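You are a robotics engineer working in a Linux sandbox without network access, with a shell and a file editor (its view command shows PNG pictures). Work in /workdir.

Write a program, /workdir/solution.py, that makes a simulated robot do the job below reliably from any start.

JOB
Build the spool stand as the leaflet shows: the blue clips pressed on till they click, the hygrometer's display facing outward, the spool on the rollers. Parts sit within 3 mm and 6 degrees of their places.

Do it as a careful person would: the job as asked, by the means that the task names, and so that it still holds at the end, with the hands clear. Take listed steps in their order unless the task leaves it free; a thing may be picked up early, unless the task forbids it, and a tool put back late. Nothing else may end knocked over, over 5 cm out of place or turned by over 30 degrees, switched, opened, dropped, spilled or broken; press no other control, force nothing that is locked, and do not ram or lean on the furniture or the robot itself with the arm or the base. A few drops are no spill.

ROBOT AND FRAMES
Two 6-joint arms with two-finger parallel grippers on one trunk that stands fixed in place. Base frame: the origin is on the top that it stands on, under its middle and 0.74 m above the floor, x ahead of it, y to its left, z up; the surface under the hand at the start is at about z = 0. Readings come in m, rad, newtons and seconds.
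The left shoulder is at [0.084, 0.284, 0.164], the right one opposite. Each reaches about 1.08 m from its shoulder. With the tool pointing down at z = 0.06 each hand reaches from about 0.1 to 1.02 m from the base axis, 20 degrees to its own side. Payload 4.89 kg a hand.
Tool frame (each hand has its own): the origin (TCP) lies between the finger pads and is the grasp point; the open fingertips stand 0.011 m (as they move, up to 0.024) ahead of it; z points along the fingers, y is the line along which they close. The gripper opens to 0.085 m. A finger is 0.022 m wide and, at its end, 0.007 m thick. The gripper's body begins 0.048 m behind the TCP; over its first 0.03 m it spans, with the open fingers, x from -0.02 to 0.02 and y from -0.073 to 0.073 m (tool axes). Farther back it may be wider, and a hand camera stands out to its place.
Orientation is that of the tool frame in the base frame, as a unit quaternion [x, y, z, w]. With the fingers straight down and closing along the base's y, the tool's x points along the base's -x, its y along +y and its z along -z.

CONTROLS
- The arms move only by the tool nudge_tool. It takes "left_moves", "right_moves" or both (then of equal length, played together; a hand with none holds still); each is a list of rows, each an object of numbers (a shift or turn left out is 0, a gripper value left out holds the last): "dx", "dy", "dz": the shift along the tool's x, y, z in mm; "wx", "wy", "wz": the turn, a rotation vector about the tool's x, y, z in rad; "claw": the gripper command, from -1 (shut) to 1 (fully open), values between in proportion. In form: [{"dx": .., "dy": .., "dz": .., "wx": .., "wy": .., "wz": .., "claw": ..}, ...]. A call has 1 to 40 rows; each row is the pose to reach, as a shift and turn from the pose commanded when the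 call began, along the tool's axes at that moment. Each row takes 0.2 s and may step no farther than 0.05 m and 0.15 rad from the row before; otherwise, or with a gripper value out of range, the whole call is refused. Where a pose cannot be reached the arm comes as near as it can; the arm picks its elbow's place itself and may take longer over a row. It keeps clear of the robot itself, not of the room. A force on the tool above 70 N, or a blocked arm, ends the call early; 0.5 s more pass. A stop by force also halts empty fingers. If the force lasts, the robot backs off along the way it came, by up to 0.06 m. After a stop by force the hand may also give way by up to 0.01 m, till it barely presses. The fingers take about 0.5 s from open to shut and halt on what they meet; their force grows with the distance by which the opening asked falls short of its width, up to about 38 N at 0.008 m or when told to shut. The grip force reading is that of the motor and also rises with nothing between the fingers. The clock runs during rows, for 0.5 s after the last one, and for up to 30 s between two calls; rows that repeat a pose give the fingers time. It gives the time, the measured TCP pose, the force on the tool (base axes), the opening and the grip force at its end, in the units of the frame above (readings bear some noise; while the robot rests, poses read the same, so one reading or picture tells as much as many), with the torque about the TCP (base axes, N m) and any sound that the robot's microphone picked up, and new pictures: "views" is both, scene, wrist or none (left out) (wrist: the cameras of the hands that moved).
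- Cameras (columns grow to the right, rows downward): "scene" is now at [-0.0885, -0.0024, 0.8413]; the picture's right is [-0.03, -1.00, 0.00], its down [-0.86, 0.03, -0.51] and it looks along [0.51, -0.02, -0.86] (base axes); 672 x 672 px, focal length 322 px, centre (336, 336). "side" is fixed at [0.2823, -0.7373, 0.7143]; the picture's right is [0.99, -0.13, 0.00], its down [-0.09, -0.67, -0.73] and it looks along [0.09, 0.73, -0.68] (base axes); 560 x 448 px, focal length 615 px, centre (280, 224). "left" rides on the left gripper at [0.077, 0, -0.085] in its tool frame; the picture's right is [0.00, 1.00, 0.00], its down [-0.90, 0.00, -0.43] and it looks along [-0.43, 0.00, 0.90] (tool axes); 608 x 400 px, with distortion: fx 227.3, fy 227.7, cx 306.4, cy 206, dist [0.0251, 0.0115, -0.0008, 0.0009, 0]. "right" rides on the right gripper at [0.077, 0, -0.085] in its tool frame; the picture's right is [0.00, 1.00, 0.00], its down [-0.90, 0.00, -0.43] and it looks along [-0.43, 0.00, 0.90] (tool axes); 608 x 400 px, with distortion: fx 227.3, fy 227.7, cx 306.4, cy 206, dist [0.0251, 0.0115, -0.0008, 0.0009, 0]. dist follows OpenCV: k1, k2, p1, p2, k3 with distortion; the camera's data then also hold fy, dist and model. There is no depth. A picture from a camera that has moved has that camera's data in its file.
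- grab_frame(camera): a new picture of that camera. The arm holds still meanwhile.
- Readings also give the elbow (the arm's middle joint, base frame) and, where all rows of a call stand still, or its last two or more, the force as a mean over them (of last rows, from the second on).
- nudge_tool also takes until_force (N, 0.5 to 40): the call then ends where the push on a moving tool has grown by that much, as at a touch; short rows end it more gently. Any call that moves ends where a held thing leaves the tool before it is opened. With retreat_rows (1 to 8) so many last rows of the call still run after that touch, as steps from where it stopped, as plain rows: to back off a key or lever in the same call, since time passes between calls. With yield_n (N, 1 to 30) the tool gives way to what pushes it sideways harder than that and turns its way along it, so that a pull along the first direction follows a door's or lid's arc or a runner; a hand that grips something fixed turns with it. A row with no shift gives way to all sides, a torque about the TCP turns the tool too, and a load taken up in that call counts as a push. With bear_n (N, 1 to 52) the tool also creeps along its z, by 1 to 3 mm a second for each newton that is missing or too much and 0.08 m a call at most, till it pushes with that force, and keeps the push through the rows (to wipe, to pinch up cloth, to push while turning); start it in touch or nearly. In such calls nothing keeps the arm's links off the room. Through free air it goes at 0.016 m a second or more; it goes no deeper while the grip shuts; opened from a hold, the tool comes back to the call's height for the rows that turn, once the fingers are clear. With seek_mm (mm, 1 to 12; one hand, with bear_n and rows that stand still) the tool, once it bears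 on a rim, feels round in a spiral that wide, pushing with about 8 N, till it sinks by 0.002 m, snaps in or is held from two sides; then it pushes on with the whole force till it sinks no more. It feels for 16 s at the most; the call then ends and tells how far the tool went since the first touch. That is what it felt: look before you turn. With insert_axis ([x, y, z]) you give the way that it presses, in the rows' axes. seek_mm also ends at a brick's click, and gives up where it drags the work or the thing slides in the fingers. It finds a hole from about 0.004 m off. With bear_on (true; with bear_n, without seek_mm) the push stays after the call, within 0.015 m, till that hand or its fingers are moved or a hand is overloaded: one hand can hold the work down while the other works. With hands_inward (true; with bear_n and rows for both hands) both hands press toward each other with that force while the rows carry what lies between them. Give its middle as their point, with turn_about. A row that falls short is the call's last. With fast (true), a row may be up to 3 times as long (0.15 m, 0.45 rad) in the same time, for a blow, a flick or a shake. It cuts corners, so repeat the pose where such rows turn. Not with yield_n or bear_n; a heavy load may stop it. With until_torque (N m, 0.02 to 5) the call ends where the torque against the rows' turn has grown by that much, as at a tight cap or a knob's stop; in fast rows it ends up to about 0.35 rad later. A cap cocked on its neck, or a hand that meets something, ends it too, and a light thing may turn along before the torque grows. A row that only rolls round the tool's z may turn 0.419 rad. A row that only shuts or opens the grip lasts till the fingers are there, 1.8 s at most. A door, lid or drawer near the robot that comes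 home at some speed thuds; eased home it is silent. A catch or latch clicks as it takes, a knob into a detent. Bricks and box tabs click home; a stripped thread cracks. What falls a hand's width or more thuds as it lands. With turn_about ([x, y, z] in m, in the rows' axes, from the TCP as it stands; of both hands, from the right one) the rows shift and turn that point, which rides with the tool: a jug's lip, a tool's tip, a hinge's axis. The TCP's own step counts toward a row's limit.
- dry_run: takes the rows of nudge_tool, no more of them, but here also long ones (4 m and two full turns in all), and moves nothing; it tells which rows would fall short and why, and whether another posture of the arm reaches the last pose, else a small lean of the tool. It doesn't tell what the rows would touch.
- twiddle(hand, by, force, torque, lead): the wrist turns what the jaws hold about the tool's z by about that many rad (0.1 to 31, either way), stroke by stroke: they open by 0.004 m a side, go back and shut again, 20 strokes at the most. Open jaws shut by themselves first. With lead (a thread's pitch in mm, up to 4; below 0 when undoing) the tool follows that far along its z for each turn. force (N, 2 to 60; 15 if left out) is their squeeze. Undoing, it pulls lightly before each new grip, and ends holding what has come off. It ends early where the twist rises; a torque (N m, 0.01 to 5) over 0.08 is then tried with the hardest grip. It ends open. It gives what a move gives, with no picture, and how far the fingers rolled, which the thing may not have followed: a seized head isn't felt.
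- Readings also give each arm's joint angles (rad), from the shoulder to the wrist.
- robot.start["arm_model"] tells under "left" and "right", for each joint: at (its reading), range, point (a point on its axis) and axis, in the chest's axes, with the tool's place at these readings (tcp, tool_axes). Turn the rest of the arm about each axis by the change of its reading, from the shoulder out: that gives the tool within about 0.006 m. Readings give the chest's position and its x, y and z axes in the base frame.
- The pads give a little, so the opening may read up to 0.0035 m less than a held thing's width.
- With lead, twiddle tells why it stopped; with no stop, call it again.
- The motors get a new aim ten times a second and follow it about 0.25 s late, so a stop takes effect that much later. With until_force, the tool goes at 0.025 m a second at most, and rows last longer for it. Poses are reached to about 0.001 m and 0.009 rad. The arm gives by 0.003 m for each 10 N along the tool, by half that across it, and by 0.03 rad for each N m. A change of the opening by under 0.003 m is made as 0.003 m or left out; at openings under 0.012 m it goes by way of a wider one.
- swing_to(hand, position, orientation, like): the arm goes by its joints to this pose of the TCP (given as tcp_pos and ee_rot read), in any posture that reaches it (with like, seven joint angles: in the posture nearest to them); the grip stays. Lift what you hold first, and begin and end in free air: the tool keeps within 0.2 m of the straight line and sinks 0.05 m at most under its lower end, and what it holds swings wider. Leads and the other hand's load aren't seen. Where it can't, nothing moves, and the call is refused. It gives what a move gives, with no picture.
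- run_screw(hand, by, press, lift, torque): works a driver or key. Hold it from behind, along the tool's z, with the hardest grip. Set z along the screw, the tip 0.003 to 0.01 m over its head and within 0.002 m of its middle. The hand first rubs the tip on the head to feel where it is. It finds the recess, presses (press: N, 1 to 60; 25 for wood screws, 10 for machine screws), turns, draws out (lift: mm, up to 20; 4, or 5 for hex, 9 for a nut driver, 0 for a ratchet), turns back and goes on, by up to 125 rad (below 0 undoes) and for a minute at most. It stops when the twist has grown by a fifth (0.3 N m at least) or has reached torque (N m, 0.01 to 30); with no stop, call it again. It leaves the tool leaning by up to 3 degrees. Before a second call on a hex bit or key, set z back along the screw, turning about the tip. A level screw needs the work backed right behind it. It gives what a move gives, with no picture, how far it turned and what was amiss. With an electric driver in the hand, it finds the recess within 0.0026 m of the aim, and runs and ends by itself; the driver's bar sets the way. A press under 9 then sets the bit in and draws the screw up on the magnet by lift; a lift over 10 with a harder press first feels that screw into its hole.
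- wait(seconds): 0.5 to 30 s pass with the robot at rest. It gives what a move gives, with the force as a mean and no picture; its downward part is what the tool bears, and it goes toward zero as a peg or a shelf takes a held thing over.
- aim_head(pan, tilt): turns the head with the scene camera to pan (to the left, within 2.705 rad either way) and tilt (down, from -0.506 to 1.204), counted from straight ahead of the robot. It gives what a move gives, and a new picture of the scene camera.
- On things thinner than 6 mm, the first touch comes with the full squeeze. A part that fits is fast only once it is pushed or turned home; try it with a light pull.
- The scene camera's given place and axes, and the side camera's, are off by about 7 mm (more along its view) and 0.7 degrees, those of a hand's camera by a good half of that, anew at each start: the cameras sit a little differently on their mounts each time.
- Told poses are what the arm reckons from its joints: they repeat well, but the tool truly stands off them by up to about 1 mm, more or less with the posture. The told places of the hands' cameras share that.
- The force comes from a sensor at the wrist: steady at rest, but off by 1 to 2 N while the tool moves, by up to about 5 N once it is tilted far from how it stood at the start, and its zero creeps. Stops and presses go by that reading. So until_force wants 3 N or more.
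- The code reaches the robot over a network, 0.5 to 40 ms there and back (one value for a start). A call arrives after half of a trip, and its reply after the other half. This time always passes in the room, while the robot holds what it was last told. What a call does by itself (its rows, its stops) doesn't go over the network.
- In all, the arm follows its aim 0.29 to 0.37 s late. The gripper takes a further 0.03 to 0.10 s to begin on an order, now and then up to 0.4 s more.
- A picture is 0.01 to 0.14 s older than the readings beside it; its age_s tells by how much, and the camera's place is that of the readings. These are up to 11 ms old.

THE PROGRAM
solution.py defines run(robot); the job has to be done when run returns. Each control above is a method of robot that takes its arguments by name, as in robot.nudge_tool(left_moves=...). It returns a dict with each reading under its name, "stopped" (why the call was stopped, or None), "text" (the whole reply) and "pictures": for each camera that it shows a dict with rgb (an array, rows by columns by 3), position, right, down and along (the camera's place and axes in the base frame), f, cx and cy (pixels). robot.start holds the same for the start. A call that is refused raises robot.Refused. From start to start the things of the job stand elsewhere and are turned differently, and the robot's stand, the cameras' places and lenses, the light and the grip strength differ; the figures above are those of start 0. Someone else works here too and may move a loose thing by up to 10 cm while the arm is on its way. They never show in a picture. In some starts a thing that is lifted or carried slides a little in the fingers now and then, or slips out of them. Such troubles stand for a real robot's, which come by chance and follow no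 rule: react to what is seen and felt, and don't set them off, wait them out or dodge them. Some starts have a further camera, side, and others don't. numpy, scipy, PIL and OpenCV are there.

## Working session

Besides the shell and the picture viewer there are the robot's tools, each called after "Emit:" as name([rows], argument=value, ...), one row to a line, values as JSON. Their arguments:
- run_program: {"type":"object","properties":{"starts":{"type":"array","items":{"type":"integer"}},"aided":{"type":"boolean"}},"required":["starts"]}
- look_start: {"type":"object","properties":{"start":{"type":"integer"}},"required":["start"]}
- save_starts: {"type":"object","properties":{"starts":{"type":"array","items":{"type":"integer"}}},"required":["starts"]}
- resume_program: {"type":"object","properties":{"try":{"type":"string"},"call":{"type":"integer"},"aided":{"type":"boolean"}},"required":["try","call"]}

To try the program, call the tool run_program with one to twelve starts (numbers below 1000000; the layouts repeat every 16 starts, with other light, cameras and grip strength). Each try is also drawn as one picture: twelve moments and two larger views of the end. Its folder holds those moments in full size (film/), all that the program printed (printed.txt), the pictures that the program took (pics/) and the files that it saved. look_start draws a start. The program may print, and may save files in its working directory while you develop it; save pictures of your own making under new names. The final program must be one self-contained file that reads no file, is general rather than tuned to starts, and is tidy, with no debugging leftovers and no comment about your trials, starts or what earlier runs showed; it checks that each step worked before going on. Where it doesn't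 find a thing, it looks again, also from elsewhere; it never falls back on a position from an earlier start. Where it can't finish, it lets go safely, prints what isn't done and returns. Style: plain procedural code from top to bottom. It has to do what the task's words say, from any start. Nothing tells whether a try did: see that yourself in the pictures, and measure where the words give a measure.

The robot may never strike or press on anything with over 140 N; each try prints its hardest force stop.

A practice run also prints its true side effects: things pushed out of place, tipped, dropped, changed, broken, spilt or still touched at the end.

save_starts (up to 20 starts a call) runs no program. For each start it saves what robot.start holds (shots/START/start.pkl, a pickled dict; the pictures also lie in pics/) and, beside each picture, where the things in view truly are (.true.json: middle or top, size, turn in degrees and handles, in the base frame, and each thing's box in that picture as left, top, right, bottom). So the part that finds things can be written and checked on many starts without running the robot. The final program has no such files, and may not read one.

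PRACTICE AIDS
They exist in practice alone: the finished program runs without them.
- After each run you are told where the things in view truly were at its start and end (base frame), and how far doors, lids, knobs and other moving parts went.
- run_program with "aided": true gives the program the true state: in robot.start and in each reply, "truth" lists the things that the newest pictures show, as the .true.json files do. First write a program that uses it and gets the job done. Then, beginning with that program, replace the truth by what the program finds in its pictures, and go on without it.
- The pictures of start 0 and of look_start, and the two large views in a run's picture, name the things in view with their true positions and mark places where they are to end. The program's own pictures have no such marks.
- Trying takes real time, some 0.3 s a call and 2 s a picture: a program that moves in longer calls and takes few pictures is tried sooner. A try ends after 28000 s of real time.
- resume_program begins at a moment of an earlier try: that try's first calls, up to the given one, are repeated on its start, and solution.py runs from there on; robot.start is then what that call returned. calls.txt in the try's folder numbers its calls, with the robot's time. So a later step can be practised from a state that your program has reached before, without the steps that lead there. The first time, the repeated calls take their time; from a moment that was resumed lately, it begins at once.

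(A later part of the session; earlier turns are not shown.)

```bash
cd /workdir && cat src/p7_job.py; cat dev/drop.py dev/wrap.py
```

```text
# ---------------------------------------------------------------- handling parts

LONGEST_SLIDE, MOST_PECKS = 15, 40


def lower(hand, T, force, step=0.7):
    """Lets the hand sink towards T and a little past it, till it feels the force. Gives the height above T at the touch, or None."""
    top = STATE["aim", hand][2, 3] - T[2, 3]
    heights = np.linspace(top, -4, int(np.clip((top + 4) / step, 2, 38)))
    touched = send(hand, [raised(T, height) for height in [*heights[1:], -4, -4]], until_force=force)["stopped"]
    return STATE["tool", hand][2, 3] - T[2, 3] if touched else None


def rise(hand, height):
    require(slide(hand, raised(STATE["aim", hand], height)), f"the {hand} hand cannot rise")


def refit(thing, views, freedom, least=0.35):
    """Corrects a thing's pose a little, provided that the last of the pictures bears it out."""
    T = refine(thing, thing["pose"], views, freedom, (3, 3, 2, 1.5, 1.5))
    require(agreement(thing, T, views[-1:]) > least, f"the {thing['kind']} is not where it was")
    set_pose(thing, T)


def pick(part, plan, views):
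    """Takes the part as planned and lifts it."""
    hand, grasp, name = plan["hand"], plan["grasp"], part["kind"]
    part["tried"].append((hand, grasp["tool"], part["pose"] @ grasp["tool"]))
    if plan["park"]:
        take_turn(OTHER[hand])
    take_turn(hand, plan["park"])
    require(travel(hand, raised(part["pose"] @ grasp["tool"], HOVER), grasp["opening"]), f"there is no way to the {name}")
    views = [view for view in views if view["hand"] == hand] + [look(hand)]
    refit(part, views, (2, 2, 0.05 if floor_of(name, part["pose"]) < 0.5 else 0.7, 0.01, 0.01, 2))
    T = part["pose"] @ grasp["tool"]
    follow(hand, straight(STATE["aim", hand], raised(T, HOVER - 8)) + straight(raised(T, HOVER - 8), T, 4), until_force=5)
    require(distance(STATE["tool", hand], T) < 2.5, f"the fingers met something on the way to the {name}")
    refit(part, views[-1:] + [look(hand)], (1, 1, 0.5, 0.01, 0.01, 2), 0.15)
    set_gap(hand, 0)
    if abs(STATE["gap", hand] + 0.5 - grasp["width"]) > 3:
        set_gap(hand, grasp["opening"])
        raise Trouble(f"the fingers did not close squarely on the {name}")
    held = inv(STATE["tool", hand]) @ part["pose"]
    held = aligned(held, grasp["axis"], Y * np.sign(held[1, :3] @ grasp["axis"]), grasp["point"])
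    held = pose(-Y * apply(held, grasp["point"])) @ held
    STATE["load", hand] = {"part": part, "taken": held, "held": held, "width": grasp["width"], "park": plan["park"], "troubles": 0}
    STATE["clicked"] = False
    rise(hand, HOVER)


def refit_load(hand, view):
    """Finds how the part lies in the fingers now."""
    load, tool = STATE["load", hand], STATE["tool", hand]
    part, freedom = load["part"], (0.6, 0.4, 0.6, 0.2, 0.5, 0.2)
    fits = [refine(part, tool @ pose(aside * X) @ load["taken"], [view], freedom, (3, 3, 2, 1.5), tool[:3, :3]) for aside in (0, -1.5, 1.5)]
    part["pose"] = max(fits, key=lambda T: agreement(part, T, [view], 3) + 0.08 * (T is fits[0]))
    load["held"] = inv(tool) @ part["pose"]


def release(hand):
    load, STATE["load", hand] = STATE["load", hand], None
    set_gap(hand, load["width"] + 8)
    rise(hand, HOVER - 15)


def handiest(hand, targets):
    """Those of these poses that the hand can give the part that it holds, by their indices, the handiest first."""
    load, costs = STATE["load", hand], []
    for target in targets:
        tool = target @ inv(load["held"])
        q = joints_for(hand, tool) if lean(tool) < MOST_LEAN + 10 else None
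        costs.append(np.inf if q is None else lean(tool) / 5 + abs(q - STATE["joints", hand]).max() + tightness(
            hand, STATE["joints", OTHER[hand]], load["part"], raised(target, 2.5), load["held"], load["width"], load["width"] + 8, 1.2))
    return [index for index in np.argsort(costs) if costs[index] < np.inf]


def line_up(hand, seat, entry):
    """Takes the held part over its seat and looks at both. Gives the part's pose at home."""
    load, base = STATE["load", hand], things("base")[0]
    name = load["part"]["kind"]
    require(travel(hand, raised(base["pose"] @ seat @ inv(load["held"]), entry + 25)), f"there is no way to the {name}'s place")
    view = look(hand)
    refit_load(hand, view)
    refit(base, [view], (1, 1, 0.01, 0.01, 0.01, 0.5))
    require(handiest(hand, [base["pose"] @ seat]), f"the {name} cannot be seated as it is held")
    return base["pose"] @ seat


def peck(hand, target, entry, spare):
    """Lowers the held part lightly onto the target, from so much above the rim. Gives the height at which it touches."""
    T, now = target @ inv(STATE["load", hand]["held"]), STATE["aim", hand]
    clear, above = raised(now, max(0, T[2, 3] + entry + spare - now[2, 3])), raised(T, entry + spare)
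    # The wrist sticks at very small turns, so it comes to its pose from a larger one.
    twist = [above @ spin(Z, np.copysign(1.5, rotvec(inv(above) @ now)[2]))] * 2
    follow(hand, straight(now, clear, 8) + straight(clear, above, 4) + twist + [above], until_force=6)
    height = lower(hand, T, 3.5)
    require(height is not None, "the part met nothing in its place")
    return (lower(hand, T, 10) or 0) if 2.5 < height < entry - 1.3 else height


def feel_slide(hand, home, entry):
    """Touches the rim beside the seat; the height tells how far the part has slid in the fingers. Notes and gives that."""
    load = STATE["load", hand]
    name = load["part"]["kind"]
    slid = peck(hand, home @ pose(4 * (X if name == "clip" else Y)), entry, LONGEST_SLIDE) - entry
    if abs(slid) < 1.6:
        return 0
    require(name != "clip" and -3 < slid < LONGEST_SLIDE, f"the {name} has slid in the fingers")
    load["taken"] = load["held"] = pose(Z * slid / -STATE["tool", hand][2, 2]) @ load["taken"]
    return slid


def insert(hand, seats, entry):
    """Lowers the held part into its seat. Where it meets the rim instead, it tries the likeliest spot beside that."""
    load = STATE["load", hand]
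    name, misses = load["part"]["kind"], 0
    take_turn(hand, load["park"])
    choices = handiest(hand, [things("base")[0]["pose"] @ seat for seat in seats])
    require(choices, f"the {name} cannot be seated as it is held")
    spots = np.mgrid[-35:36, -35:36, 0:1].transpose(1, 2, 3, 0)[:, :, 0] / 10
    for _ in range(MOST_PECKS):
        if not misses:
            home = line_up(hand, seats[choices[0]], entry)
            chances = (1 + np.sum((spots @ (inv(home) @ STATE["tool", hand])[:3, :3] / [1, 0.7, 1]) ** 2, 2)) ** -2
        aside = spots.reshape(-1, 3)[cv2.GaussianBlur(chances, (0, 0), 3).argmax()]
        height = peck(hand, home @ pose(aside) @ spin(Z, 0.3 * np.sin(misses)), entry, 3 if misses else LONGEST_SLIDE)
        if height < 0.48 * entry:
            return release(hand)
        off = (spots - (inv(home) @ load["part"]["pose"])[:3, 3]) * [1, name != "clip", 0]
        chances *= 1 - 0.6 * np.exp(-np.sum(off ** 2, 2) / 0.18)
        doubt = not misses or not -3 < height - entry < 1.5
        misses = 0 if doubt and feel_slide(hand, home, entry) else misses + 1
    raise Trouble(f"the {name} does not go into its place")


def set_down(hand, rests):
    """Stands the held part on the table, in the handiest of these poses that it can get to. Tells whether there was one."""
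    load = STATE["load", hand]
    for index in handiest(hand, rests)[:12]:
        T = rests[index] @ inv(load["held"])
        if travel(hand, raised(T, 30)):
            follow(hand, straight(STATE["aim", hand], raised(T, LONGEST_SLIDE + 3), 4), until_force=5)
            height = lower(hand, T, 3.5)
            require(height is None or height < LONGEST_SLIDE, f"something is in the way of the {load['part']['kind']}")
            release(hand)
            return True
    return False


def press(clip, home):
    """Pushes a clip down with the shut fingertips, harder and harder, till it clicks."""
    place = apply(home, (0, 0, 12 + tip_depth(0)))
    choices = [(hand, pose(place) @ spin(Z, yaw) @ DOWN) for hand in HANDS for yaw in range(0, 360, 30)]
    choices = [(abs(joints_for(hand, T) - STATE["joints", hand]).max() + 0.01 * distance(STATE["tool", hand], T), hand, T) for hand, T in choices
               if np.all(room(hand, T, finger_spheres(0), joints_for(OTHER[hand], parked(OTHER[hand])), others(clip)) > [3, 3, 6])]
    for _, hand, T in sorted(choices, key=lambda choice: choice[0])[:6]:
        take_turn(hand)
        if travel(hand, raised(T, 25), 0):
            break
    else:
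        raise Trouble("no hand can press the clip")
    slide(hand, raised(T, 9))
    height = lower(hand, T, 4)
    require(height is not None and height < 4, "the clip does not sit in its notch")
    rest_force = STATE["force", hand][2]
    for depth in np.arange(3, 36, 2.5):
        if not STATE["clicked"] and STATE["force", hand][2] - rest_force < 52:
            send(hand, [raised(T, height - depth)] * 2, pressing=True)
    slide(hand, raised(T, 40))
    require(STATE["clicked"], "the clip did not click")


# ---------------------------------------------------------------- the job

def seated(part, home, views):
    """Whether the pictures show the part at home, a display facing outward."""
    name = part["kind"]
    home = raised(home, 1 if name == "clip" else 0)
    T = refine(part, home, views, (1, 1, 3, 2, 2, 2))
    if KINDS[name].get("display") and (right_way_round(part, T, views) is not T or sum(panel_votes(part, T, view).sum() for view in views) < 10):
        return False
    return agreement(part, T, views) > GOOD_FIT and unlike(name, T, home) < 2.8


def fetch(name, seat):
    """Picks up a part for this seat and gives it. One that cannot be seated from where it lies is first put elsewhere."""
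    base = things("base")[0]
    for _ in range(4):
        for thing in THINGS:
            if thing["pose"] is None and thing["seat"] is None:
                inspect(thing)
        part = min((part for part in things(name) if part["seat"] is None), key=lambda part: distance(part["pose"], base["pose"] @ seat))
        views = inspect(part)
        check_around(middle_of(name, part["pose"]), views)
        homes = [base["pose"] @ twin for twin in twins(name, seat)]
        if unlike(name, part["pose"], homes[0]) < 6 and seated(part, homes[0], views):
            return part
        plan = plan_move(part, part["pose"], homes)
        if plan:
            pick(part, plan, views)
            return part
        plan, rest = plan_detour(part, homes)
        require(plan, f"the {name} cannot be grasped where it lies")
        pick(part, plan, views)
        require(set_down(plan["hand"], [rest]) or put_away(plan["hand"]), f"the {name} cannot be put down")
    raise Trouble(f"the {name} cannot be turned the right way up")


def do_step(name, seat, entry):
    base = things("base")[0]
    part = loads()[0] if loads() else fetch(name, seat)
    for hand in HANDS:
        if STATE["load", hand]:
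            insert(hand, twins(name, seat), entry)
            home = base["pose"] @ seat
            views = close_views(name, home, 2) if KINDS[name].get("display") else [look(hand)]
            require(name == "clip" and STATE["clicked"] or seated(part, home, views), f"the {name} is not seen in its place")
    if name == "clip" and not STATE["clicked"]:
        press(part, base["pose"] @ seat)
    part["seat"], STATE["clicked"] = seat, False
    set_pose(base, base["pose"])


def open_steps():
    return [step for step in STEPS if not any(part["seat"] is step[1] for part in THINGS)]


def put_away(hand):
    """Stands the held part on a bare spot of the table. Tells whether it could."""
    part = STATE["load", hand]["part"]
    take_turn(hand)
    ways = itertools.product(free_spots(part), KINDS[part["kind"]]["ups"], range(0, 360, 45))
    return set_down(hand, [resting(part["kind"], up, yaw, spot) for spot, up, yaw in ways])


def recover():
    """After a trouble: lifts the hands clear, makes sure of the base, and puts down a part that gave trouble twice."""
    for hand in HANDS:
        if room_now(hand, STATE["aim", hand], STATE["gap", hand])[:2].min() < 15:
            slide(hand, raised(STATE["aim", hand], 45))
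    for hand in HANDS:
        if STATE["load", hand]:
            STATE["load", hand]["troubles"] += 1
            inspect(things("base")[0])
            if STATE["load", hand]["troubles"] > 1:
                put_away(hand)


def review():
    """Looks at the stand from all round, and opens the steps again whose parts are gone from their places."""
    base = things("base")[0]
    spots = [apply(base["pose"], (x, 0, 40)) for x in (-40, 40, -40, 40)]
    views = look_at(hand_for(base["pose"][:3, 3]), spots, 250)
    if not views or is_gone(base, views):
        inspect(base)
    else:
        for part in riders(base):
            if is_gone(part, views) and not seated(part, part["pose"], close_views(part["kind"], part["pose"], 3)):
                lose(part)
    return not open_steps()


def build():
    """Takes the open steps in their order, and after a trouble gets back to a known state and goes on."""
    upset = False
    for _ in range(len(STEPS) + MOST_TROUBLES):
        try:
            if upset:
                recover()
            upset = False
            if open_steps():
                do_step(*open_steps()[0])
            elif review():
                return
        except Trouble as problem:
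            print("Trying again:", problem)
            STATE["troubles"], upset = STATE.get("troubles", 0) + 1, True


def let_go(hand):
    """Puts down what the hand holds, on a bare spot if it can, else on whatever lies below it."""
    if STATE["load", hand] and not put_away(hand):
        part = STATE["load", hand]["part"]
        lower(hand, raised(STATE["aim", hand], -floor_of(part["kind"], part["pose"])), 4)
        release(hand)


def run(robot):
    STATE.clear()
    STATE["robot"] = robot
    read_arms(robot.start)
    for _ in range(3):
        try:
            THINGS.clear()
            survey()
        except Trouble as problem:
            print("Looking again:", problem)
        else:
            build()
            break
    for hand in sorted(HANDS, key=lambda hand: not STATE["load", hand]):
        try:
            let_go(hand)
            take_turn(OTHER[hand])
        except Trouble as problem:
            print("Cannot clear the hands:", problem)
    print("Not done: " + ", ".join(name for name, _, _ in open_steps()) if open_steps() else "The spool stand is built.")


# ======== dev: injected drops
DROP = {'pod', 'hygrometer', 'eye', 'spool'}
_follow = follow
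def follow(hand, poses, gap=None, **o):
    load = STATE['load', hand]
    if load and load['part']['kind'] in DROP and sys._getframe(1).f_code.co_name == 'travel' and len(poses) > 3:
        DROP.discard(load['part']['kind']); rng = np.random.default_rng(int(abs(STATE['tool', hand][0, 3]) * 1000))
        k = int(rng.uniform(0, 1) * len(poses)); _follow(hand, poses[:k]); say('TROUBLE x injected drop', load['part']['kind'], fmt(load['part']['pose']))
        set_gap(hand, min(85, load['width'] + 20)); set_gap(hand, 0)
    return _follow(hand, poses, gap, **o)


# ======== dev wrapper
import pickle, time, sys, warnings
warnings.simplefilter('ignore')
np.set_printoptions(precision=2, suppress=True, linewidth=200)
class Spy:
    def __init__(s, robot):
        s.r = robot; s.start = robot.start; s.Refused = robot.Refused; s.log = [('start', {}, s.slim(robot.start))]
    def slim(s, r):
        r = dict(r); r['pictures'] = {k: {a: (cv2.imencode('.png', b)[1] if a == 'rgb' else b) for a, b in p.items()} for k, p in r.get('pictures', {}).items()}; return r
    def __getattr__(s, name):
        def call(**kw):
            r = getattr(s.r, name)(**kw); s.log.append((name, kw, s.slim(r)))
            if r.get('heard') or (r.get('stopped') and 'until_force' not in kw) or (r.get('stopped') and 'left' in r['stopped'][20:]): say('  REPLY', r.get('heard'), r.get('stopped'))
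            return r
        return call
_run = run
def run(robot):
    spy = Spy(robot)
    try: _run(spy)
    finally: pickle.dump(spy.log, open('log.pkl', 'wb'))
LOG = []
def fmt(T): return str(np.r_[T[:3, 3], Rotation.from_matrix(T[:3, :3]).as_euler('ZYX', degrees=True)].round(1))
def say(*a):
    with open('dev.txt', 'a') as f: print(len(STATE['robot'].log) - 1, *a, file=f)
def spy_on(name, after):
    f = globals()[name]
    def g(*a, **k):
        r = f(*a, **k); after(r, *a, **k); return r
    globals()[name] = g
def near_truth(th):
    N = {'clip':'clip','frame':'frame','roller':'roller','pod':'pod','hygrometer':'hygrom','eye':'filament eye','spool':'sample spool','base':'base','leaflet':'leaflet'}
    for name, kw, r in STATE['robot'].log[::-1]:
        if name == 'grab_frame':
            c = [t for t in r.get('truth', []) if N[th['kind']] in t['name']]
            if not c or th['pose'] is None: return ''
            m = middle_of(th['kind'], th['pose']); t = min(c, key=lambda t: np.linalg.norm(1000 * np.array(t['centre']) - m))
            return f"err {(m - 1000 * np.array(t['centre'])).round(1)} y{t['yaw']} t{t['tilt']}"
LAST = {}
spy_on('agreement', lambda r, *a: LAST.update(a=round(r, 2)))
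spy_on('best_pose', lambda r, th, v, g: r[1] > 0.3 and say('   best', th['kind'], len(v), fmt(r[0]), round(r[1], 2)))
spy_on('calibrate', lambda r, h, b: say('calib', h, bool(r), STATE['mount', h][:3, 3], np.degrees(rotvec(STATE['mount', h])), STATE['offset', h], fmt(b['pose'])))
spy_on('inspect', lambda r, th: say('inspect', th['kind'], fmt(th['pose']), near_truth(th)))
spy_on('refit', lambda r, th, *a: say('  refit', th['kind'], fmt(th['pose']), LAST['a'], near_truth(th)))
spy_on('lower', lambda r, h, T, f: say('  lower', f, None if r is None else round(r, 1), (STATE['tool', h][:2, 3] - T[:2, 3]).round(1)))
spy_on('seated', lambda r, p, home, v: say('  seated', p['kind'], r, LAST['a'], near_truth({**p, 'pose': home})))
spy_on('plan_move', lambda r, p, s, t: (len(t) < 3 and s is p['pose'] and sys._getframe(2).f_code.co_name == 'fetch') and say('plan', p['kind'], r and (r['hand'], r['park'], round(r['cost']), r['grasp']['width'], round(lean(s @ r['grasp']['tool'])))))
spy_on('pick', lambda r, p, plan, v: say('  picked gap', round(STATE['gap', plan['hand']], 1)))
spy_on('press', lambda r, *a: say('  pressed'))
_rl = refit_load
def refit_load(h, v):
    a = STATE['load', h]['held']; _rl(h, v); b = STATE['load', h]['held']; k = STATE['load', h]['part']
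    say('  in hand', (middle_of(k['kind'], b) - middle_of(k['kind'], a)).round(1), np.degrees(rotvec(b @ inv(a))).round(1), round(agreement(k, k['pose'], [v], 3), 2), near_truth(k))
_T = Trouble
class Trouble(Exception):
    def __init__(s, m):
        super().__init__(m); say('TROUBLE', m, LAST.get('a'))
_look = look
def look(h):
    import copy
    v = _look(h); STATE['robot'].log[-1][2]['dev'] = copy.deepcopy(dict(things=THINGS, state={k: x for k, x in STATE.items() if k[0] in ('mount', 'offset', 'load', 'calibrated', 'wood', 'tool', 'gap', 'joints')}, caller=sys._getframe(1).f_code.co_name))
    return v
spy_on('plan_detour', lambda r, p, t: say('detour', r[0] and (r[0]['hand'], r[0]['park'], round(r[0]['cost']), r[0]['grasp']['width'], fmt(r[1]))))
spy_on('is_gone', lambda r, th, v: (r or th['seat'] is not None) and say('  gone?', th['kind'], r, LAST.get('a')))
spy_on('feel_slide', lambda r, h, *a: say('  felt', round(r, 1)))
```

```bash
cd /workdir && cat src/p4_vision.py
```

```text
# ---------------------------------------------------------------- pictures

def view_of(hand, picture):
    """A hand camera's picture without distortion, with its colours as compared with the wood of the table."""
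    lens = np.array([[picture["f"], 0, picture["cx"]], [0, picture["fy"], picture["cy"]], [0, 0, 1]])
    height, width = picture["rgb"].shape[:2]
    across, down = cv2.initUndistortRectifyMap(lens, np.array(picture["dist"], float), None, lens, (width, height), cv2.CV_32FC1)
    rgb = cv2.remap(picture["rgb"].astype(np.float32), across, down, cv2.INTER_CUBIC).clip(0, 255)
    turn = Rotation.from_matrix(np.column_stack([picture["right"], picture["down"], picture["along"]])).as_rotvec()
    view = {"hand": hand, "told": pose(1000 * np.array(picture["position"]), turn), "focal": lens.diagonal()[:2], "centre": lens[:2, 2],
            "rgb": cv2.GaussianBlur(rgb, (0, 0), 0.5), "free": (across > 1) & (down > 1) & (across < width - 2) & (down < height - 2)}
    view["free"] &= ~finger_mask(view)
    arms = arm_spheres(hand, STATE["joints", hand])[:3] + arm_spheres(OTHER[hand], STATE["joints", OTHER[hand]])
    view["robot"] = np.vstack([POLE] + arms)[::2] + [0, 0, 0, 8]
    view["loads"] = [(part, part["pose"]) for part in loads()]
    red, green, blue = np.log(cv2.GaussianBlur(rgb, (0, 0), 0.8) + 4).transpose(2, 0, 1)
    tones = np.dstack([red - green, blue - green, (red + green + blue) / 3])
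    if ("wood", hand) not in STATE:
        table = pixels(view, np.mgrid[100:500:8, -500:500:8, 0:1].reshape(3, -1).T)
        STATE["wood", hand] = np.median(sample(tones, table[sample(scene_mask(view), table) > 0.99]), axis=0)
    view["tones"] = tones - STATE["wood", hand].astype(np.float32)
    return view


def camera(view):
    return pose(STATE["offset", view["hand"]]) @ view["told"] @ STATE["mount", view["hand"]]


def pixels(view, points):
    local = apply(inv(camera(view)), points)
    return local[..., :2] / np.maximum(local[..., 2:], 1) * view["focal"] + view["centre"]


def sample(image, spots):
    """The image's values at these pixels, zero outside it."""
    flat = np.clip(spots.reshape(-1, 2), -9, 9999).astype(np.float32)
    padded = np.pad(flat, ((0, 256 - len(flat) % 256), (0, 0))).reshape(-1, 256, 2)
    values = cv2.remap(np.asarray(image, np.float32), padded, None, cv2.INTER_LINEAR)
    return values.reshape(-1, *image.shape[2:])[:len(flat)].reshape(spots.shape[:-1] + image.shape[2:])


def in_sight(view, spots):
    return sample(view["free"], spots) > 0.99


def outline_mask(view, clouds, grow):
    """The pixels that the convex hulls of these point clouds cover."""
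    mask = np.zeros(view["free"].shape, np.uint8)
    for cloud in clouds:
        ahead = apply(inv(camera(view)), cloud)[:, 2]
        if ahead.max() > 20:
            a, b = cloud[ahead > 10, None], cloud[None, ahead <= 10]
            share = (ahead[ahead > 10, None] - 10) / (ahead[ahead > 10, None] - ahead[None, ahead <= 10])
            seen = np.vstack([a[:, 0], (a + share[..., None] * (b - a)).reshape(-1, 3)])
            cv2.fillConvexPoly(mask, cv2.convexHull(pixels(view, seen).round().astype(np.int32)), 1)
    return cv2.dilate(mask, np.ones((2 * grow + 1,) * 2, np.uint8)) > 0


def thing_mask(view, thing, grow):
    return outline_mask(view, [apply(thing["pose"], piece["corners"]) for piece in KINDS[thing["kind"]]["pieces"]], grow)


def finger_mask(view):
    """The pixels that show the hand's own fingers."""
    hand = view["hand"]
    half, tip = STATE["gap", hand] / 2, tip_depth(STATE["gap", hand])
    boxes = [[((-38, 38), (-45, 45), (-100, -70))], [((-20, 20), (-20, 20), (-100, -50))],
             [((-11, 11), (half, half + 7), (tip - 38, tip))],
             [((-8, 8), (half, half + 11), (tip - 8, tip - 7)), ((-14, 14), (half + 2, half + 33), (tip - 50, tip - 44))],
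             [((-20, 20), (half + 1, half + 32), (tip - 56, tip - 46)), ((-20, 20), (6, 72), (-90, -70))]]
    clouds = [np.array([corner for box in group for corner in itertools.product(*box)]) for group in boxes]
    clouds = [apply(STATE["tool", hand], cloud * [1, s, 1]) for cloud in clouds for s in (1, -1)]
    return outline_mask(view, clouds, 2 if ("calibrated", hand) in STATE else 7)


def scene_mask(view):
    """The pixels that show neither the robot nor what it holds."""
    if "scene" not in view:
        ball = unit(np.array([way for way in itertools.product((-1, 0, 1), repeat=3) if any(way)]))
        clouds = [sphere[:3] + ball * sphere[3] for sphere in view["robot"]]
        clouds += [apply(T, KINDS[part["kind"]]["corners"]) for part, T in view["loads"]]
        view["scene"] = view["free"] & ~outline_mask(view, clouds, 5)
    return view["scene"]


def colour_map(view, colour):
    """How well each pixel has this colour, from 0 to 1."""
    if colour not in view:
        red, blue, light = view["tones"].transpose(2, 0, 1)
        pale = np.minimum(0.3 * blue - 0.45 * red - 0.075, 0.3 - 0.5 * np.hypot(red + 0.15, blue - 0.27))
        margin = {"blue": np.minimum(blue - 0.5, -0.3 - red) * 2,
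                  "orange": np.minimum(red - 0.33, 0.1 - blue) * 3,
                  "green": np.minimum(-0.22 - red, -0.5 * red - 0.15 - blue) * 3,
                  "yellow": np.minimum(-0.38 - blue, 0.3 - abs(red)) * 3,
                  "black": np.minimum(-0.62 - light, 2 * pale + 0.2) * 2,
                  "display": np.minimum((light + 0.62) * 4, (-0.04 - red) * 10),
                  "grey": np.minimum(pale * 8, light + 1.2),
                  "white": np.minimum(pale * 8 + np.clip(light, 0, 1), (light + 0.45) * 2),
                  "spool": np.maximum(np.minimum(pale * 8, (light + 0.45) * 2), np.minimum(blue - 0.5, red + 0.15) * 3)}[colour]
        view[colour] = np.clip(margin + 0.5, 0, 1)
    return view[colour]


def hidden(eye, points, kind, T):
    """Which of the points a thing at T hides from the eye."""
    eye, rays = apply(inv(T), eye), apply(inv(T), points) - apply(inv(T), eye)
    lengths = np.linalg.norm(rays, axis=1)
    to_middle = KINDS[kind]["middle"] - eye
    near = np.flatnonzero(np.linalg.norm(np.cross(rays, to_middle), axis=1) < KINDS[kind]["radius"] * lengths)
    result = np.zeros(len(points), bool)
    for piece in KINDS[kind]["pieces"] if len(near) else ():
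        slope = rays[near] @ piece["planes"][:, :3].T + 1e-9
        meets = -(depth_in(piece, eye) + 0.05) / slope
        enters, leaves = np.where(slope < 0, meets, 0).max(1), np.where(slope > 0, meets, 9).min(1)
        result[near] |= (enters < leaves) & (enters < 1 - 0.4 / lengths[near])
    return result


def visible(view, thing, T, points):
    """Which of these points of a thing at T the picture shows."""
    eye = camera(view)[:3, 3]
    rays, centres = points - eye, view["robot"][:, :3] - eye
    along = np.clip(unit(rays) @ centres.T, 0, np.linalg.norm(rays, axis=1)[:, None])
    misses = np.sum(centres ** 2, 1) - 2 * along * (unit(rays) @ centres.T) + along ** 2 > view["robot"][:, 3] ** 2
    shown = in_sight(view, pixels(view, points)) & misses.all(1)
    solids = [(other, other["pose"]) for other in blockers(thing)] + [(part, T @ part["seat"]) for part in riders(thing)]
    for solid, U in [(thing, T)] + solids + [load for load in view["loads"] if load[0] is not thing]:
        shown[shown] = ~hidden(eye, points[shown], solid["kind"], U)
    return shown


def blockers(thing):
    return [other for other in others(thing, *loads(), *riders(thing)) if other["kind"] != "leaflet"]


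def face_pixels(view, thing, T, rows, facing=0.25):
    """The pixels of those of a thing's face samples that the picture shows, and not too much aslant."""
    points, normals = apply(T, rows[:, 0]), rows[:, 1] @ T[:3, :3].T
    points = points[np.sum(unit(camera(view)[:3, 3] - points) * normals, 1) > facing]
    return pixels(view, points[visible(view, thing, T, points)])


# ---------------------------------------------------------------- fitting shapes to pictures

def find_edges(view, thing, T, reach):
    """Looks across each edge of a thing at T for the edge in the picture.

    Gives the edges' points, their normals in the picture, how far off they were found, the weight of
    each find and whether it belongs to the outline. A long reach goes by the thing's colour alone.
    """
    kind = KINDS[thing["kind"]]
    point, way, first, second = (kind["edges"] @ T[:3, :3].T).transpose(1, 0, 2)
    point = point + T[:3, 3]
    sight = camera(view)[:3, 3] - point
    a, b, bend = np.sum(sight * first, 1) > 0, np.sum(sight * second, 1) > 0, np.sum(first * second, 1)
    outline = (a != b) | (a & (bend > 0.9999))
    use = a != b if reach > 3 else outline | (a & b & (bend < 0.8))
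    use[use] = visible(view, thing, T, point[use])
    point, spot = point[use], pixels(view, point[use])
    along = unit(pixels(view, point + 0.1 * way[use]) - spot)
    normal = along[:, ::-1] * [1, -1]
    outward = pixels(view, point + 0.1 * (first + second)[use]) - spot
    normal *= np.where(np.sum(normal * outward, 1) < 0, -1, 1)[:, None]
    offsets = np.arange(-reach - 1, reach + 1.01, 0.25)
    image = 60 * colour_map(view, kind["colour"])[..., None].repeat(3, 2) if reach > 3 else view["rgb"]
    lines = spot[:, None] + offsets[:, None] * normal[:, None]
    profile = np.mean([sample(image, lines + side * along[:, None]) for side in (-1, 0, 1)], axis=0)
    change = profile[:, :-4] - profile[:, 4:]
    slope = np.maximum(change[..., 0], 0) if reach > 3 else np.linalg.norm(change, axis=2)
    slope *= in_sight(view, lines[:, 2:-2])
    left, here, right, offsets = slope[:, :-2], slope[:, 1:-1], slope[:, 2:], offsets[3:-3]
    peaks = here * ((here >= left) & (here >= right) & (left > 0) & (right > 0))
    best = np.arange(len(point)), np.argmax(peaks * np.exp(-0.5 * (offsets / reach) ** 2), axis=1)
    shift = offsets[best[1]] + 0.125 * np.clip((left - right)[best] / np.minimum((left - 2 * here + right)[best], -1e-6), -1, 1)
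    return point, normal, shift, np.clip((peaks[best] - 4) / 14, 0, 1), outline[use]


def edge_equations(view, thing, T, reach, pivot):
    """Each edge's offset in pixels, its weight, and its change with the thing's pose and the hand's calibration."""
    point, normal, shift, weight, _ = find_edges(view, thing, T, reach)
    C = camera(view)
    local = apply(inv(C), point)
    normal = normal * view["focal"]
    pull = np.column_stack([normal, -np.sum(normal * local[:, :2], 1) / local[:, 2]]) / local[:, 2:]
    world = pull @ C[:3, :3].T
    axes = pivot[:3, :3]
    slopes = np.hstack([world @ axes, np.cross(point - pivot[:3, 3], world) @ axes, -pull, -np.cross(local, pull), -world])
    return shift, weight, slopes


def refine(thing, T, views, freedom, reaches=(3, 2, 1.5), axes=np.eye(3), calibrate=False):
    """Moves T till the thing's edges lie on those of the pictures.

    freedom is how far it may be off along and about the axes, in mm and degrees. With calibrate, the
    mount of the views' camera and the offset of its hand's readings are fitted too.
    """
    spread = np.array([*freedom, *([4, 4, 5, 0.6, 0.6, 0.6, 1.5, 1.5, 0.15] if calibrate else [1e-5] * 9)], float)
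    spread[[3, 4, 5, 9, 10, 11]] *= np.pi / 180
    total = np.zeros(15)
    for reach in reaches:
        pivot = pose(middle_of(thing["kind"], T))
        pivot[:3, :3] = axes
        shift, weight, slopes = (np.concatenate(part) for part in zip(*[edge_equations(view, thing, T, reach, pivot) for view in views]))
        step, slopes = np.zeros(15), slopes * spread
        for scale in (1, 0.5, 0.3, 0.25, 0.25):
            trust = weight / (1 + ((shift - slopes @ step) / (scale * reach)) ** 2) * (0.3 if reach <= 3 else 0.1)
            step = np.linalg.solve(slopes.T @ (slopes * trust[:, None]) + np.eye(15), slopes.T @ (trust * shift) - total)
        total += step
        step = step * spread
        T = pivot @ pose(step[:3], step[3:6]) @ inv(pivot) @ T
        if calibrate:
            hand = views[0]["hand"]
            STATE["mount", hand] = STATE["mount", hand] @ pose(step[6:9], step[9:12])
            STATE["offset", hand] = STATE["offset", hand] + step[12:]
    return T


def agreement(thing, T, views, upright=0):
    """How well the pictures bear out a thing at T, from 0 to 1, by its colour and by its outline.

    upright is the extra weight of edges that tell how high in the picture the thing is.
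    """
    kind = KINDS[thing["kind"]]
    colours, found, wanted = [], 0, 3
    facing = 0.5 if kind["colour"] == "black" else 0.25  # Seen aslant, black faces mirror their surroundings.
    for view in views:
        colours += list(sample(colour_map(view, kind["colour"]), face_pixels(view, thing, T, kind["faces"], facing)))
        calibrated = ("calibrated", view["hand"]) in STATE
        point, normal, shift, weight, outline = find_edges(view, thing, T, 3 if calibrated else 8)
        slack = np.hypot(1, 0.85 * view["focal"][0] / np.linalg.norm(point - camera(view)[:3, 3], axis=1)) if calibrated else 6
        share = outline * (1 + upright * normal[:, 1] ** 2)
        found, wanted = found + share @ (np.minimum(2 * weight, 1) * np.exp(-(shift / slack) ** 2)), wanted + share.sum()
    return min(1, sum(colours) / (len(colours) + 3) / 0.7) * found / wanted


def panel_votes(thing, T, view):
    """For each visible point of the panels of a thing at T, from -1 to 1, whether it looks like a panel."""
    kind = KINDS[thing["kind"]]
    patches = face_pixels(view, thing, T, kind["patches"], 0.3)
    if kind.get("display"):
        return 2 * sample(colour_map(view, "display"), patches) - 1
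    red = kind["shade"] * np.log(view["rgb"][..., 0] + 4)
    body = sample(red, face_pixels(view, thing, T, kind["faces"]))
    return np.clip((sample(red, patches) - np.percentile(body, 35)) / 0.3 - 1, -1, 1) if len(body) > 10 else np.zeros(0)


def right_way_round(thing, T, views):
    """Of the poses that share T's outline, the one whose panels lie where the pictures show them."""
    kind = KINDS[thing["kind"]]
    if not len(kind["patches"]):
        return T
    choices = [T] + [T @ spin_about(kind["middle"], axis, 180) for axis in (Z, Y, X)]
    choices = [U for U in choices if thing["fell"] or U[2, 2] > -0.5]
    return max(choices, key=lambda U: sum(panel_votes(thing, U, view).sum() for view in views) + 6 * (U is T))


def levelled(thing, T, views, reaches):
    """Fits the pose of a thing that lies flat, on the table or on something else."""
    name = thing["kind"]
    T = aligned(T, up_of(T), Z, KINDS[name]["middle"])
    on_table = floor_of(name, T) < 2.5
    T = raised(T, -floor_of(name, T)) if on_table else T
    return refine(thing, T, views, (8, 8, 0.05 if on_table else 3, 0.01, 0.01, 10), reaches)


def settle(thing, T, views):
    """Fits a rough pose to the pictures. Gives the poses that may be right, each with its likelihood."""
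    name = thing["kind"]
    if KINDS[name].get("flat"):
        T = refine(thing, T, views, (15, 15, 0.01, 0.01, 0.01, 15), (8, 5, 3, 2, 1.5))
        return [(refine(thing, right_way_round(thing, T, views), views, (5, 5, 0.01, 0.01, 0.01, 5)), 1)]
    U = top_up(name, refine(thing, T, views, (15, 15, 8, 10, 10, 15), (8, 5, 3, 2)))
    U = top_up(name, refine(thing, U, views, (5, 5, 5, 8, 8, 8), (3, 2)))
    poses = [(levelled(thing, U, views, (3, 2, 1.5)), 1), (levelled(thing, T, views, (3, 3, 3, 2, 1.5)), 0.97)]
    if U[2, :3] @ up_of(U) < np.cos(np.radians(3 + 130 / KINDS[name]["radius"])):
        outline = moved(U, skin_spheres(name))
        poses += [(U, 0.9)] if any(gap_to(other["kind"], other["pose"], outline) < 2 for other in others(thing)) else []
    return [(right_way_round(thing, U, views), likelihood) for U, likelihood in poses]


def evidence(view, thing):
    """For each pixel, 1 where it speaks for the thing, -1 where against, and 0 where it cannot tell."""
    colour = KINDS[thing["kind"]]["colour"]
    votes = (2 * colour_map(view, colour) - 1) * scene_mask(view)
    if colour == "black":
        votes[(votes < 0) & ((view["tones"][..., 2] < -0.3) | (colour_map(view, "display") > 0.9))] *= 0.3
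    pale = ("white", "grey", "black", "spool")
    for other in others(thing, *loads()):
        kind = KINDS[other["kind"]]
        alike = kind["colour"] == colour or other["kind"] in ("leaflet", "spool") or (kind["colour"] in pale and colour in pale)
        if kind["colour"] and (other["kind"], colour) not in (("base", "black"), ("base", "white")):
            votes[thing_mask(view, other, 2) & (alike | (votes < 0) & (other["kind"] != "base"))] = 0
    return votes


def occupancy(views, votes, points):
    """How much the pictures together speak for each point being filled by the thing."""
    total, count = 0, 0.7
    for view, image in zip(views, votes):
        values = sample(image, pixels(view, points))
        total, count = total + values, count + abs(values)
    return total / count


def rough_poses(thing, views, votes, spot, ups, floors):
    """For each up and floor, the few resting poses near a spot that fill the thing's colour best."""
    name = thing["kind"]
    kind, grain = KINDS[name], KINDS[name]["grain"]
    point, _, first, second = kind["edges"][np.sum(kind["edges"][:, 2] * kind["edges"][:, 3], 1) < 0.8].transpose(1, 0, 2)
    chosen = np.linspace(0, len(point) - 1, 90).astype(int)
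    inner, outer = (point - 0.6 * grain * (first + second))[chosen], (point + 1.2 * grain * (first + second))[chosen]
    half = int(kind["radius"] / grain) + 15
    top = max(floors) + max(abs(up) @ (kind["high"] - kind["low"]) for up in ups)
    cells = np.mgrid[-half:half + 1, -half:half + 1, -5:int(top / grain) + 5].transpose(1, 2, 3, 0)
    origin = np.array([spot[0], spot[1], 0])
    volume = occupancy(views, votes, origin + grain * cells).ravel()
    strides = np.array([cells.shape[1] * cells.shape[2], cells.shape[2], 1])
    shifts = np.array(list(itertools.product(range(-12, 13), range(-12, 13), [0])))
    starts = ((shifts - cells[0, 0, 0]) @ strides)[:, None]
    ranked = []
    for up, floor in itertools.product(ups, floors):
        found, best = [], []
        for yaw in range(0, 360, 10 if kind["radius"] < 50 else 6):
            T = resting(name, up, yaw, np.zeros(2), floor)
            score = [volume[starts + (apply(T, cloud) / grain).round().astype(int) @ strides].mean(1) for cloud in (inner, outer)]
            score = score[0] - 0.6 * score[1]
            found.append((score.max(), pose(origin + grain * shifts[score.argmax()]) @ T))
        for score, T in sorted(found, key=lambda entry: -entry[0]):
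            if (len(best) < 3 and all(unlike(name, T, U) > 2.5 * grain for _, U in best)
                    and all(unlike(name, T, U) > grain for _, U in ranked)):
                best.append((score, T))
        ranked += best
    most = max(score for score, _ in ranked)
    return [T for score, T in ranked if score >= most - 0.45]


def unlike(kind, A, B):
    """How far the outlines of a thing at A and at B lie apart."""
    a, b = apply(A, KINDS[kind]["corners"]), apply(B, KINDS[kind]["corners"])
    return np.linalg.norm(a[:, None] - b, axis=2).min(1).max()


def possible(thing, T):
    """1 if a thing at T would be clear of the table, the robot's feet and the other things, else 0.4."""
    solid = np.vstack([[*middle_of(thing["kind"], T), 5], moved(T, skin_spheres(thing["kind"]))])
    feet = np.vstack([POLE] + [arm_spheres(hand, STATE["joints", hand])[0] for hand in HANDS])
    clear = all(gap_to(other["kind"], other["pose"], solid) > -3.4 for other in others(thing, *riders(thing)) if KINDS[other["kind"]]["colour"])
    return 1 if clear and floor_of(thing["kind"], T) > -4 and sphere_gap(solid[:1], feet) > 0 else 0.4


def best_pose(thing, views, guesses):
    """Settles each guess and gives the best pose with its agreement."""
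    fits = [(U, likelihood * possible(thing, U) * agreement(thing, U, views)) for T in guesses for U, likelihood in settle(thing, T, views)]
    return max(fits, key=lambda fit: fit[1])


def likely_spots(thing, views, votes, heights):
    """The middles of the patches over the table where the pictures agree on the thing's colour, best first."""
    grain = max(3, KINDS[thing["kind"]]["grain"])
    cells = np.mgrid[-60:WALL:grain, -650:650:grain, 0:1].transpose(1, 2, 3, 0)[:, :, 0]
    heat = np.max([cv2.GaussianBlur(occupancy(views, votes, cells + Z * height), (0, 0), 0.8) for height in heights], axis=0)
    count, labels = cv2.connectedComponents((heat > 0.15).astype(np.uint8))
    patches = sorted((labels == i for i in range(1, count)), key=lambda patch: -(heat[patch] ** 3).sum())
    return [np.average(cells[patch], axis=0, weights=heat[patch]) for patch in patches[:5]]


def floors_at(thing, spot):
    """The heights at which a thing near the spot may rest: on the table, in a slot or on another thing."""
    column = beads(np.append(spot[:2], 0), np.append(spot[:2], 80), KINDS[thing["kind"]]["radius"] / 2)
    under = [other for other in blockers(thing) if gap_to(other["kind"], other["pose"], column) < 0]
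    tops = [apply(other["pose"], KINDS[other["kind"]]["corners"])[:, 2].max() for other in under]
    return {0, *[2 * round(top / 2) for top in tops], *[KINDS[thing["kind"]].get("stands", 6) for _ in under]}


def detect(thing, views, as_laid_out=False):
    """Searches the pictures for the thing, in any resting pose or as at the start, and notes its pose if it is there."""
    kind = KINDS[thing["kind"]]
    as_laid_out = as_laid_out or kind.get("flat")
    ups, floors = (kind["ups"][:1], [kind.get("stands", 0)]) if as_laid_out else (kind["ups"], [0, 18, 60])
    votes = [evidence(view, thing) for view in views]
    heights = {floor + abs(up) @ (kind["high"] - kind["low"]) / 2 for up in ups for floor in floors}
    found = []
    for spot in likely_spots(thing, views, votes, heights):
        showing = [i for i, view in enumerate(views) if in_sight(view, pixels(view, spot))]
        showing = sorted(showing, key=lambda i: np.linalg.norm(camera(views[i])[:3, 3] - spot))[:5]
        if len(showing) > 1 and all(score < SURE_FIT for _, score in found):
            near = [views[i] for i in showing]
            guesses = rough_poses(thing, near, [votes[i] for i in showing], spot, ups, floors if as_laid_out else floors_at(thing, spot))
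            found.append(best_pose(thing, near, guesses))
    T, score = max(found, key=lambda entry: entry[1], default=(None, 0))
    if score > GOOD_FIT:
        set_pose(thing, T)
    return score > GOOD_FIT
```

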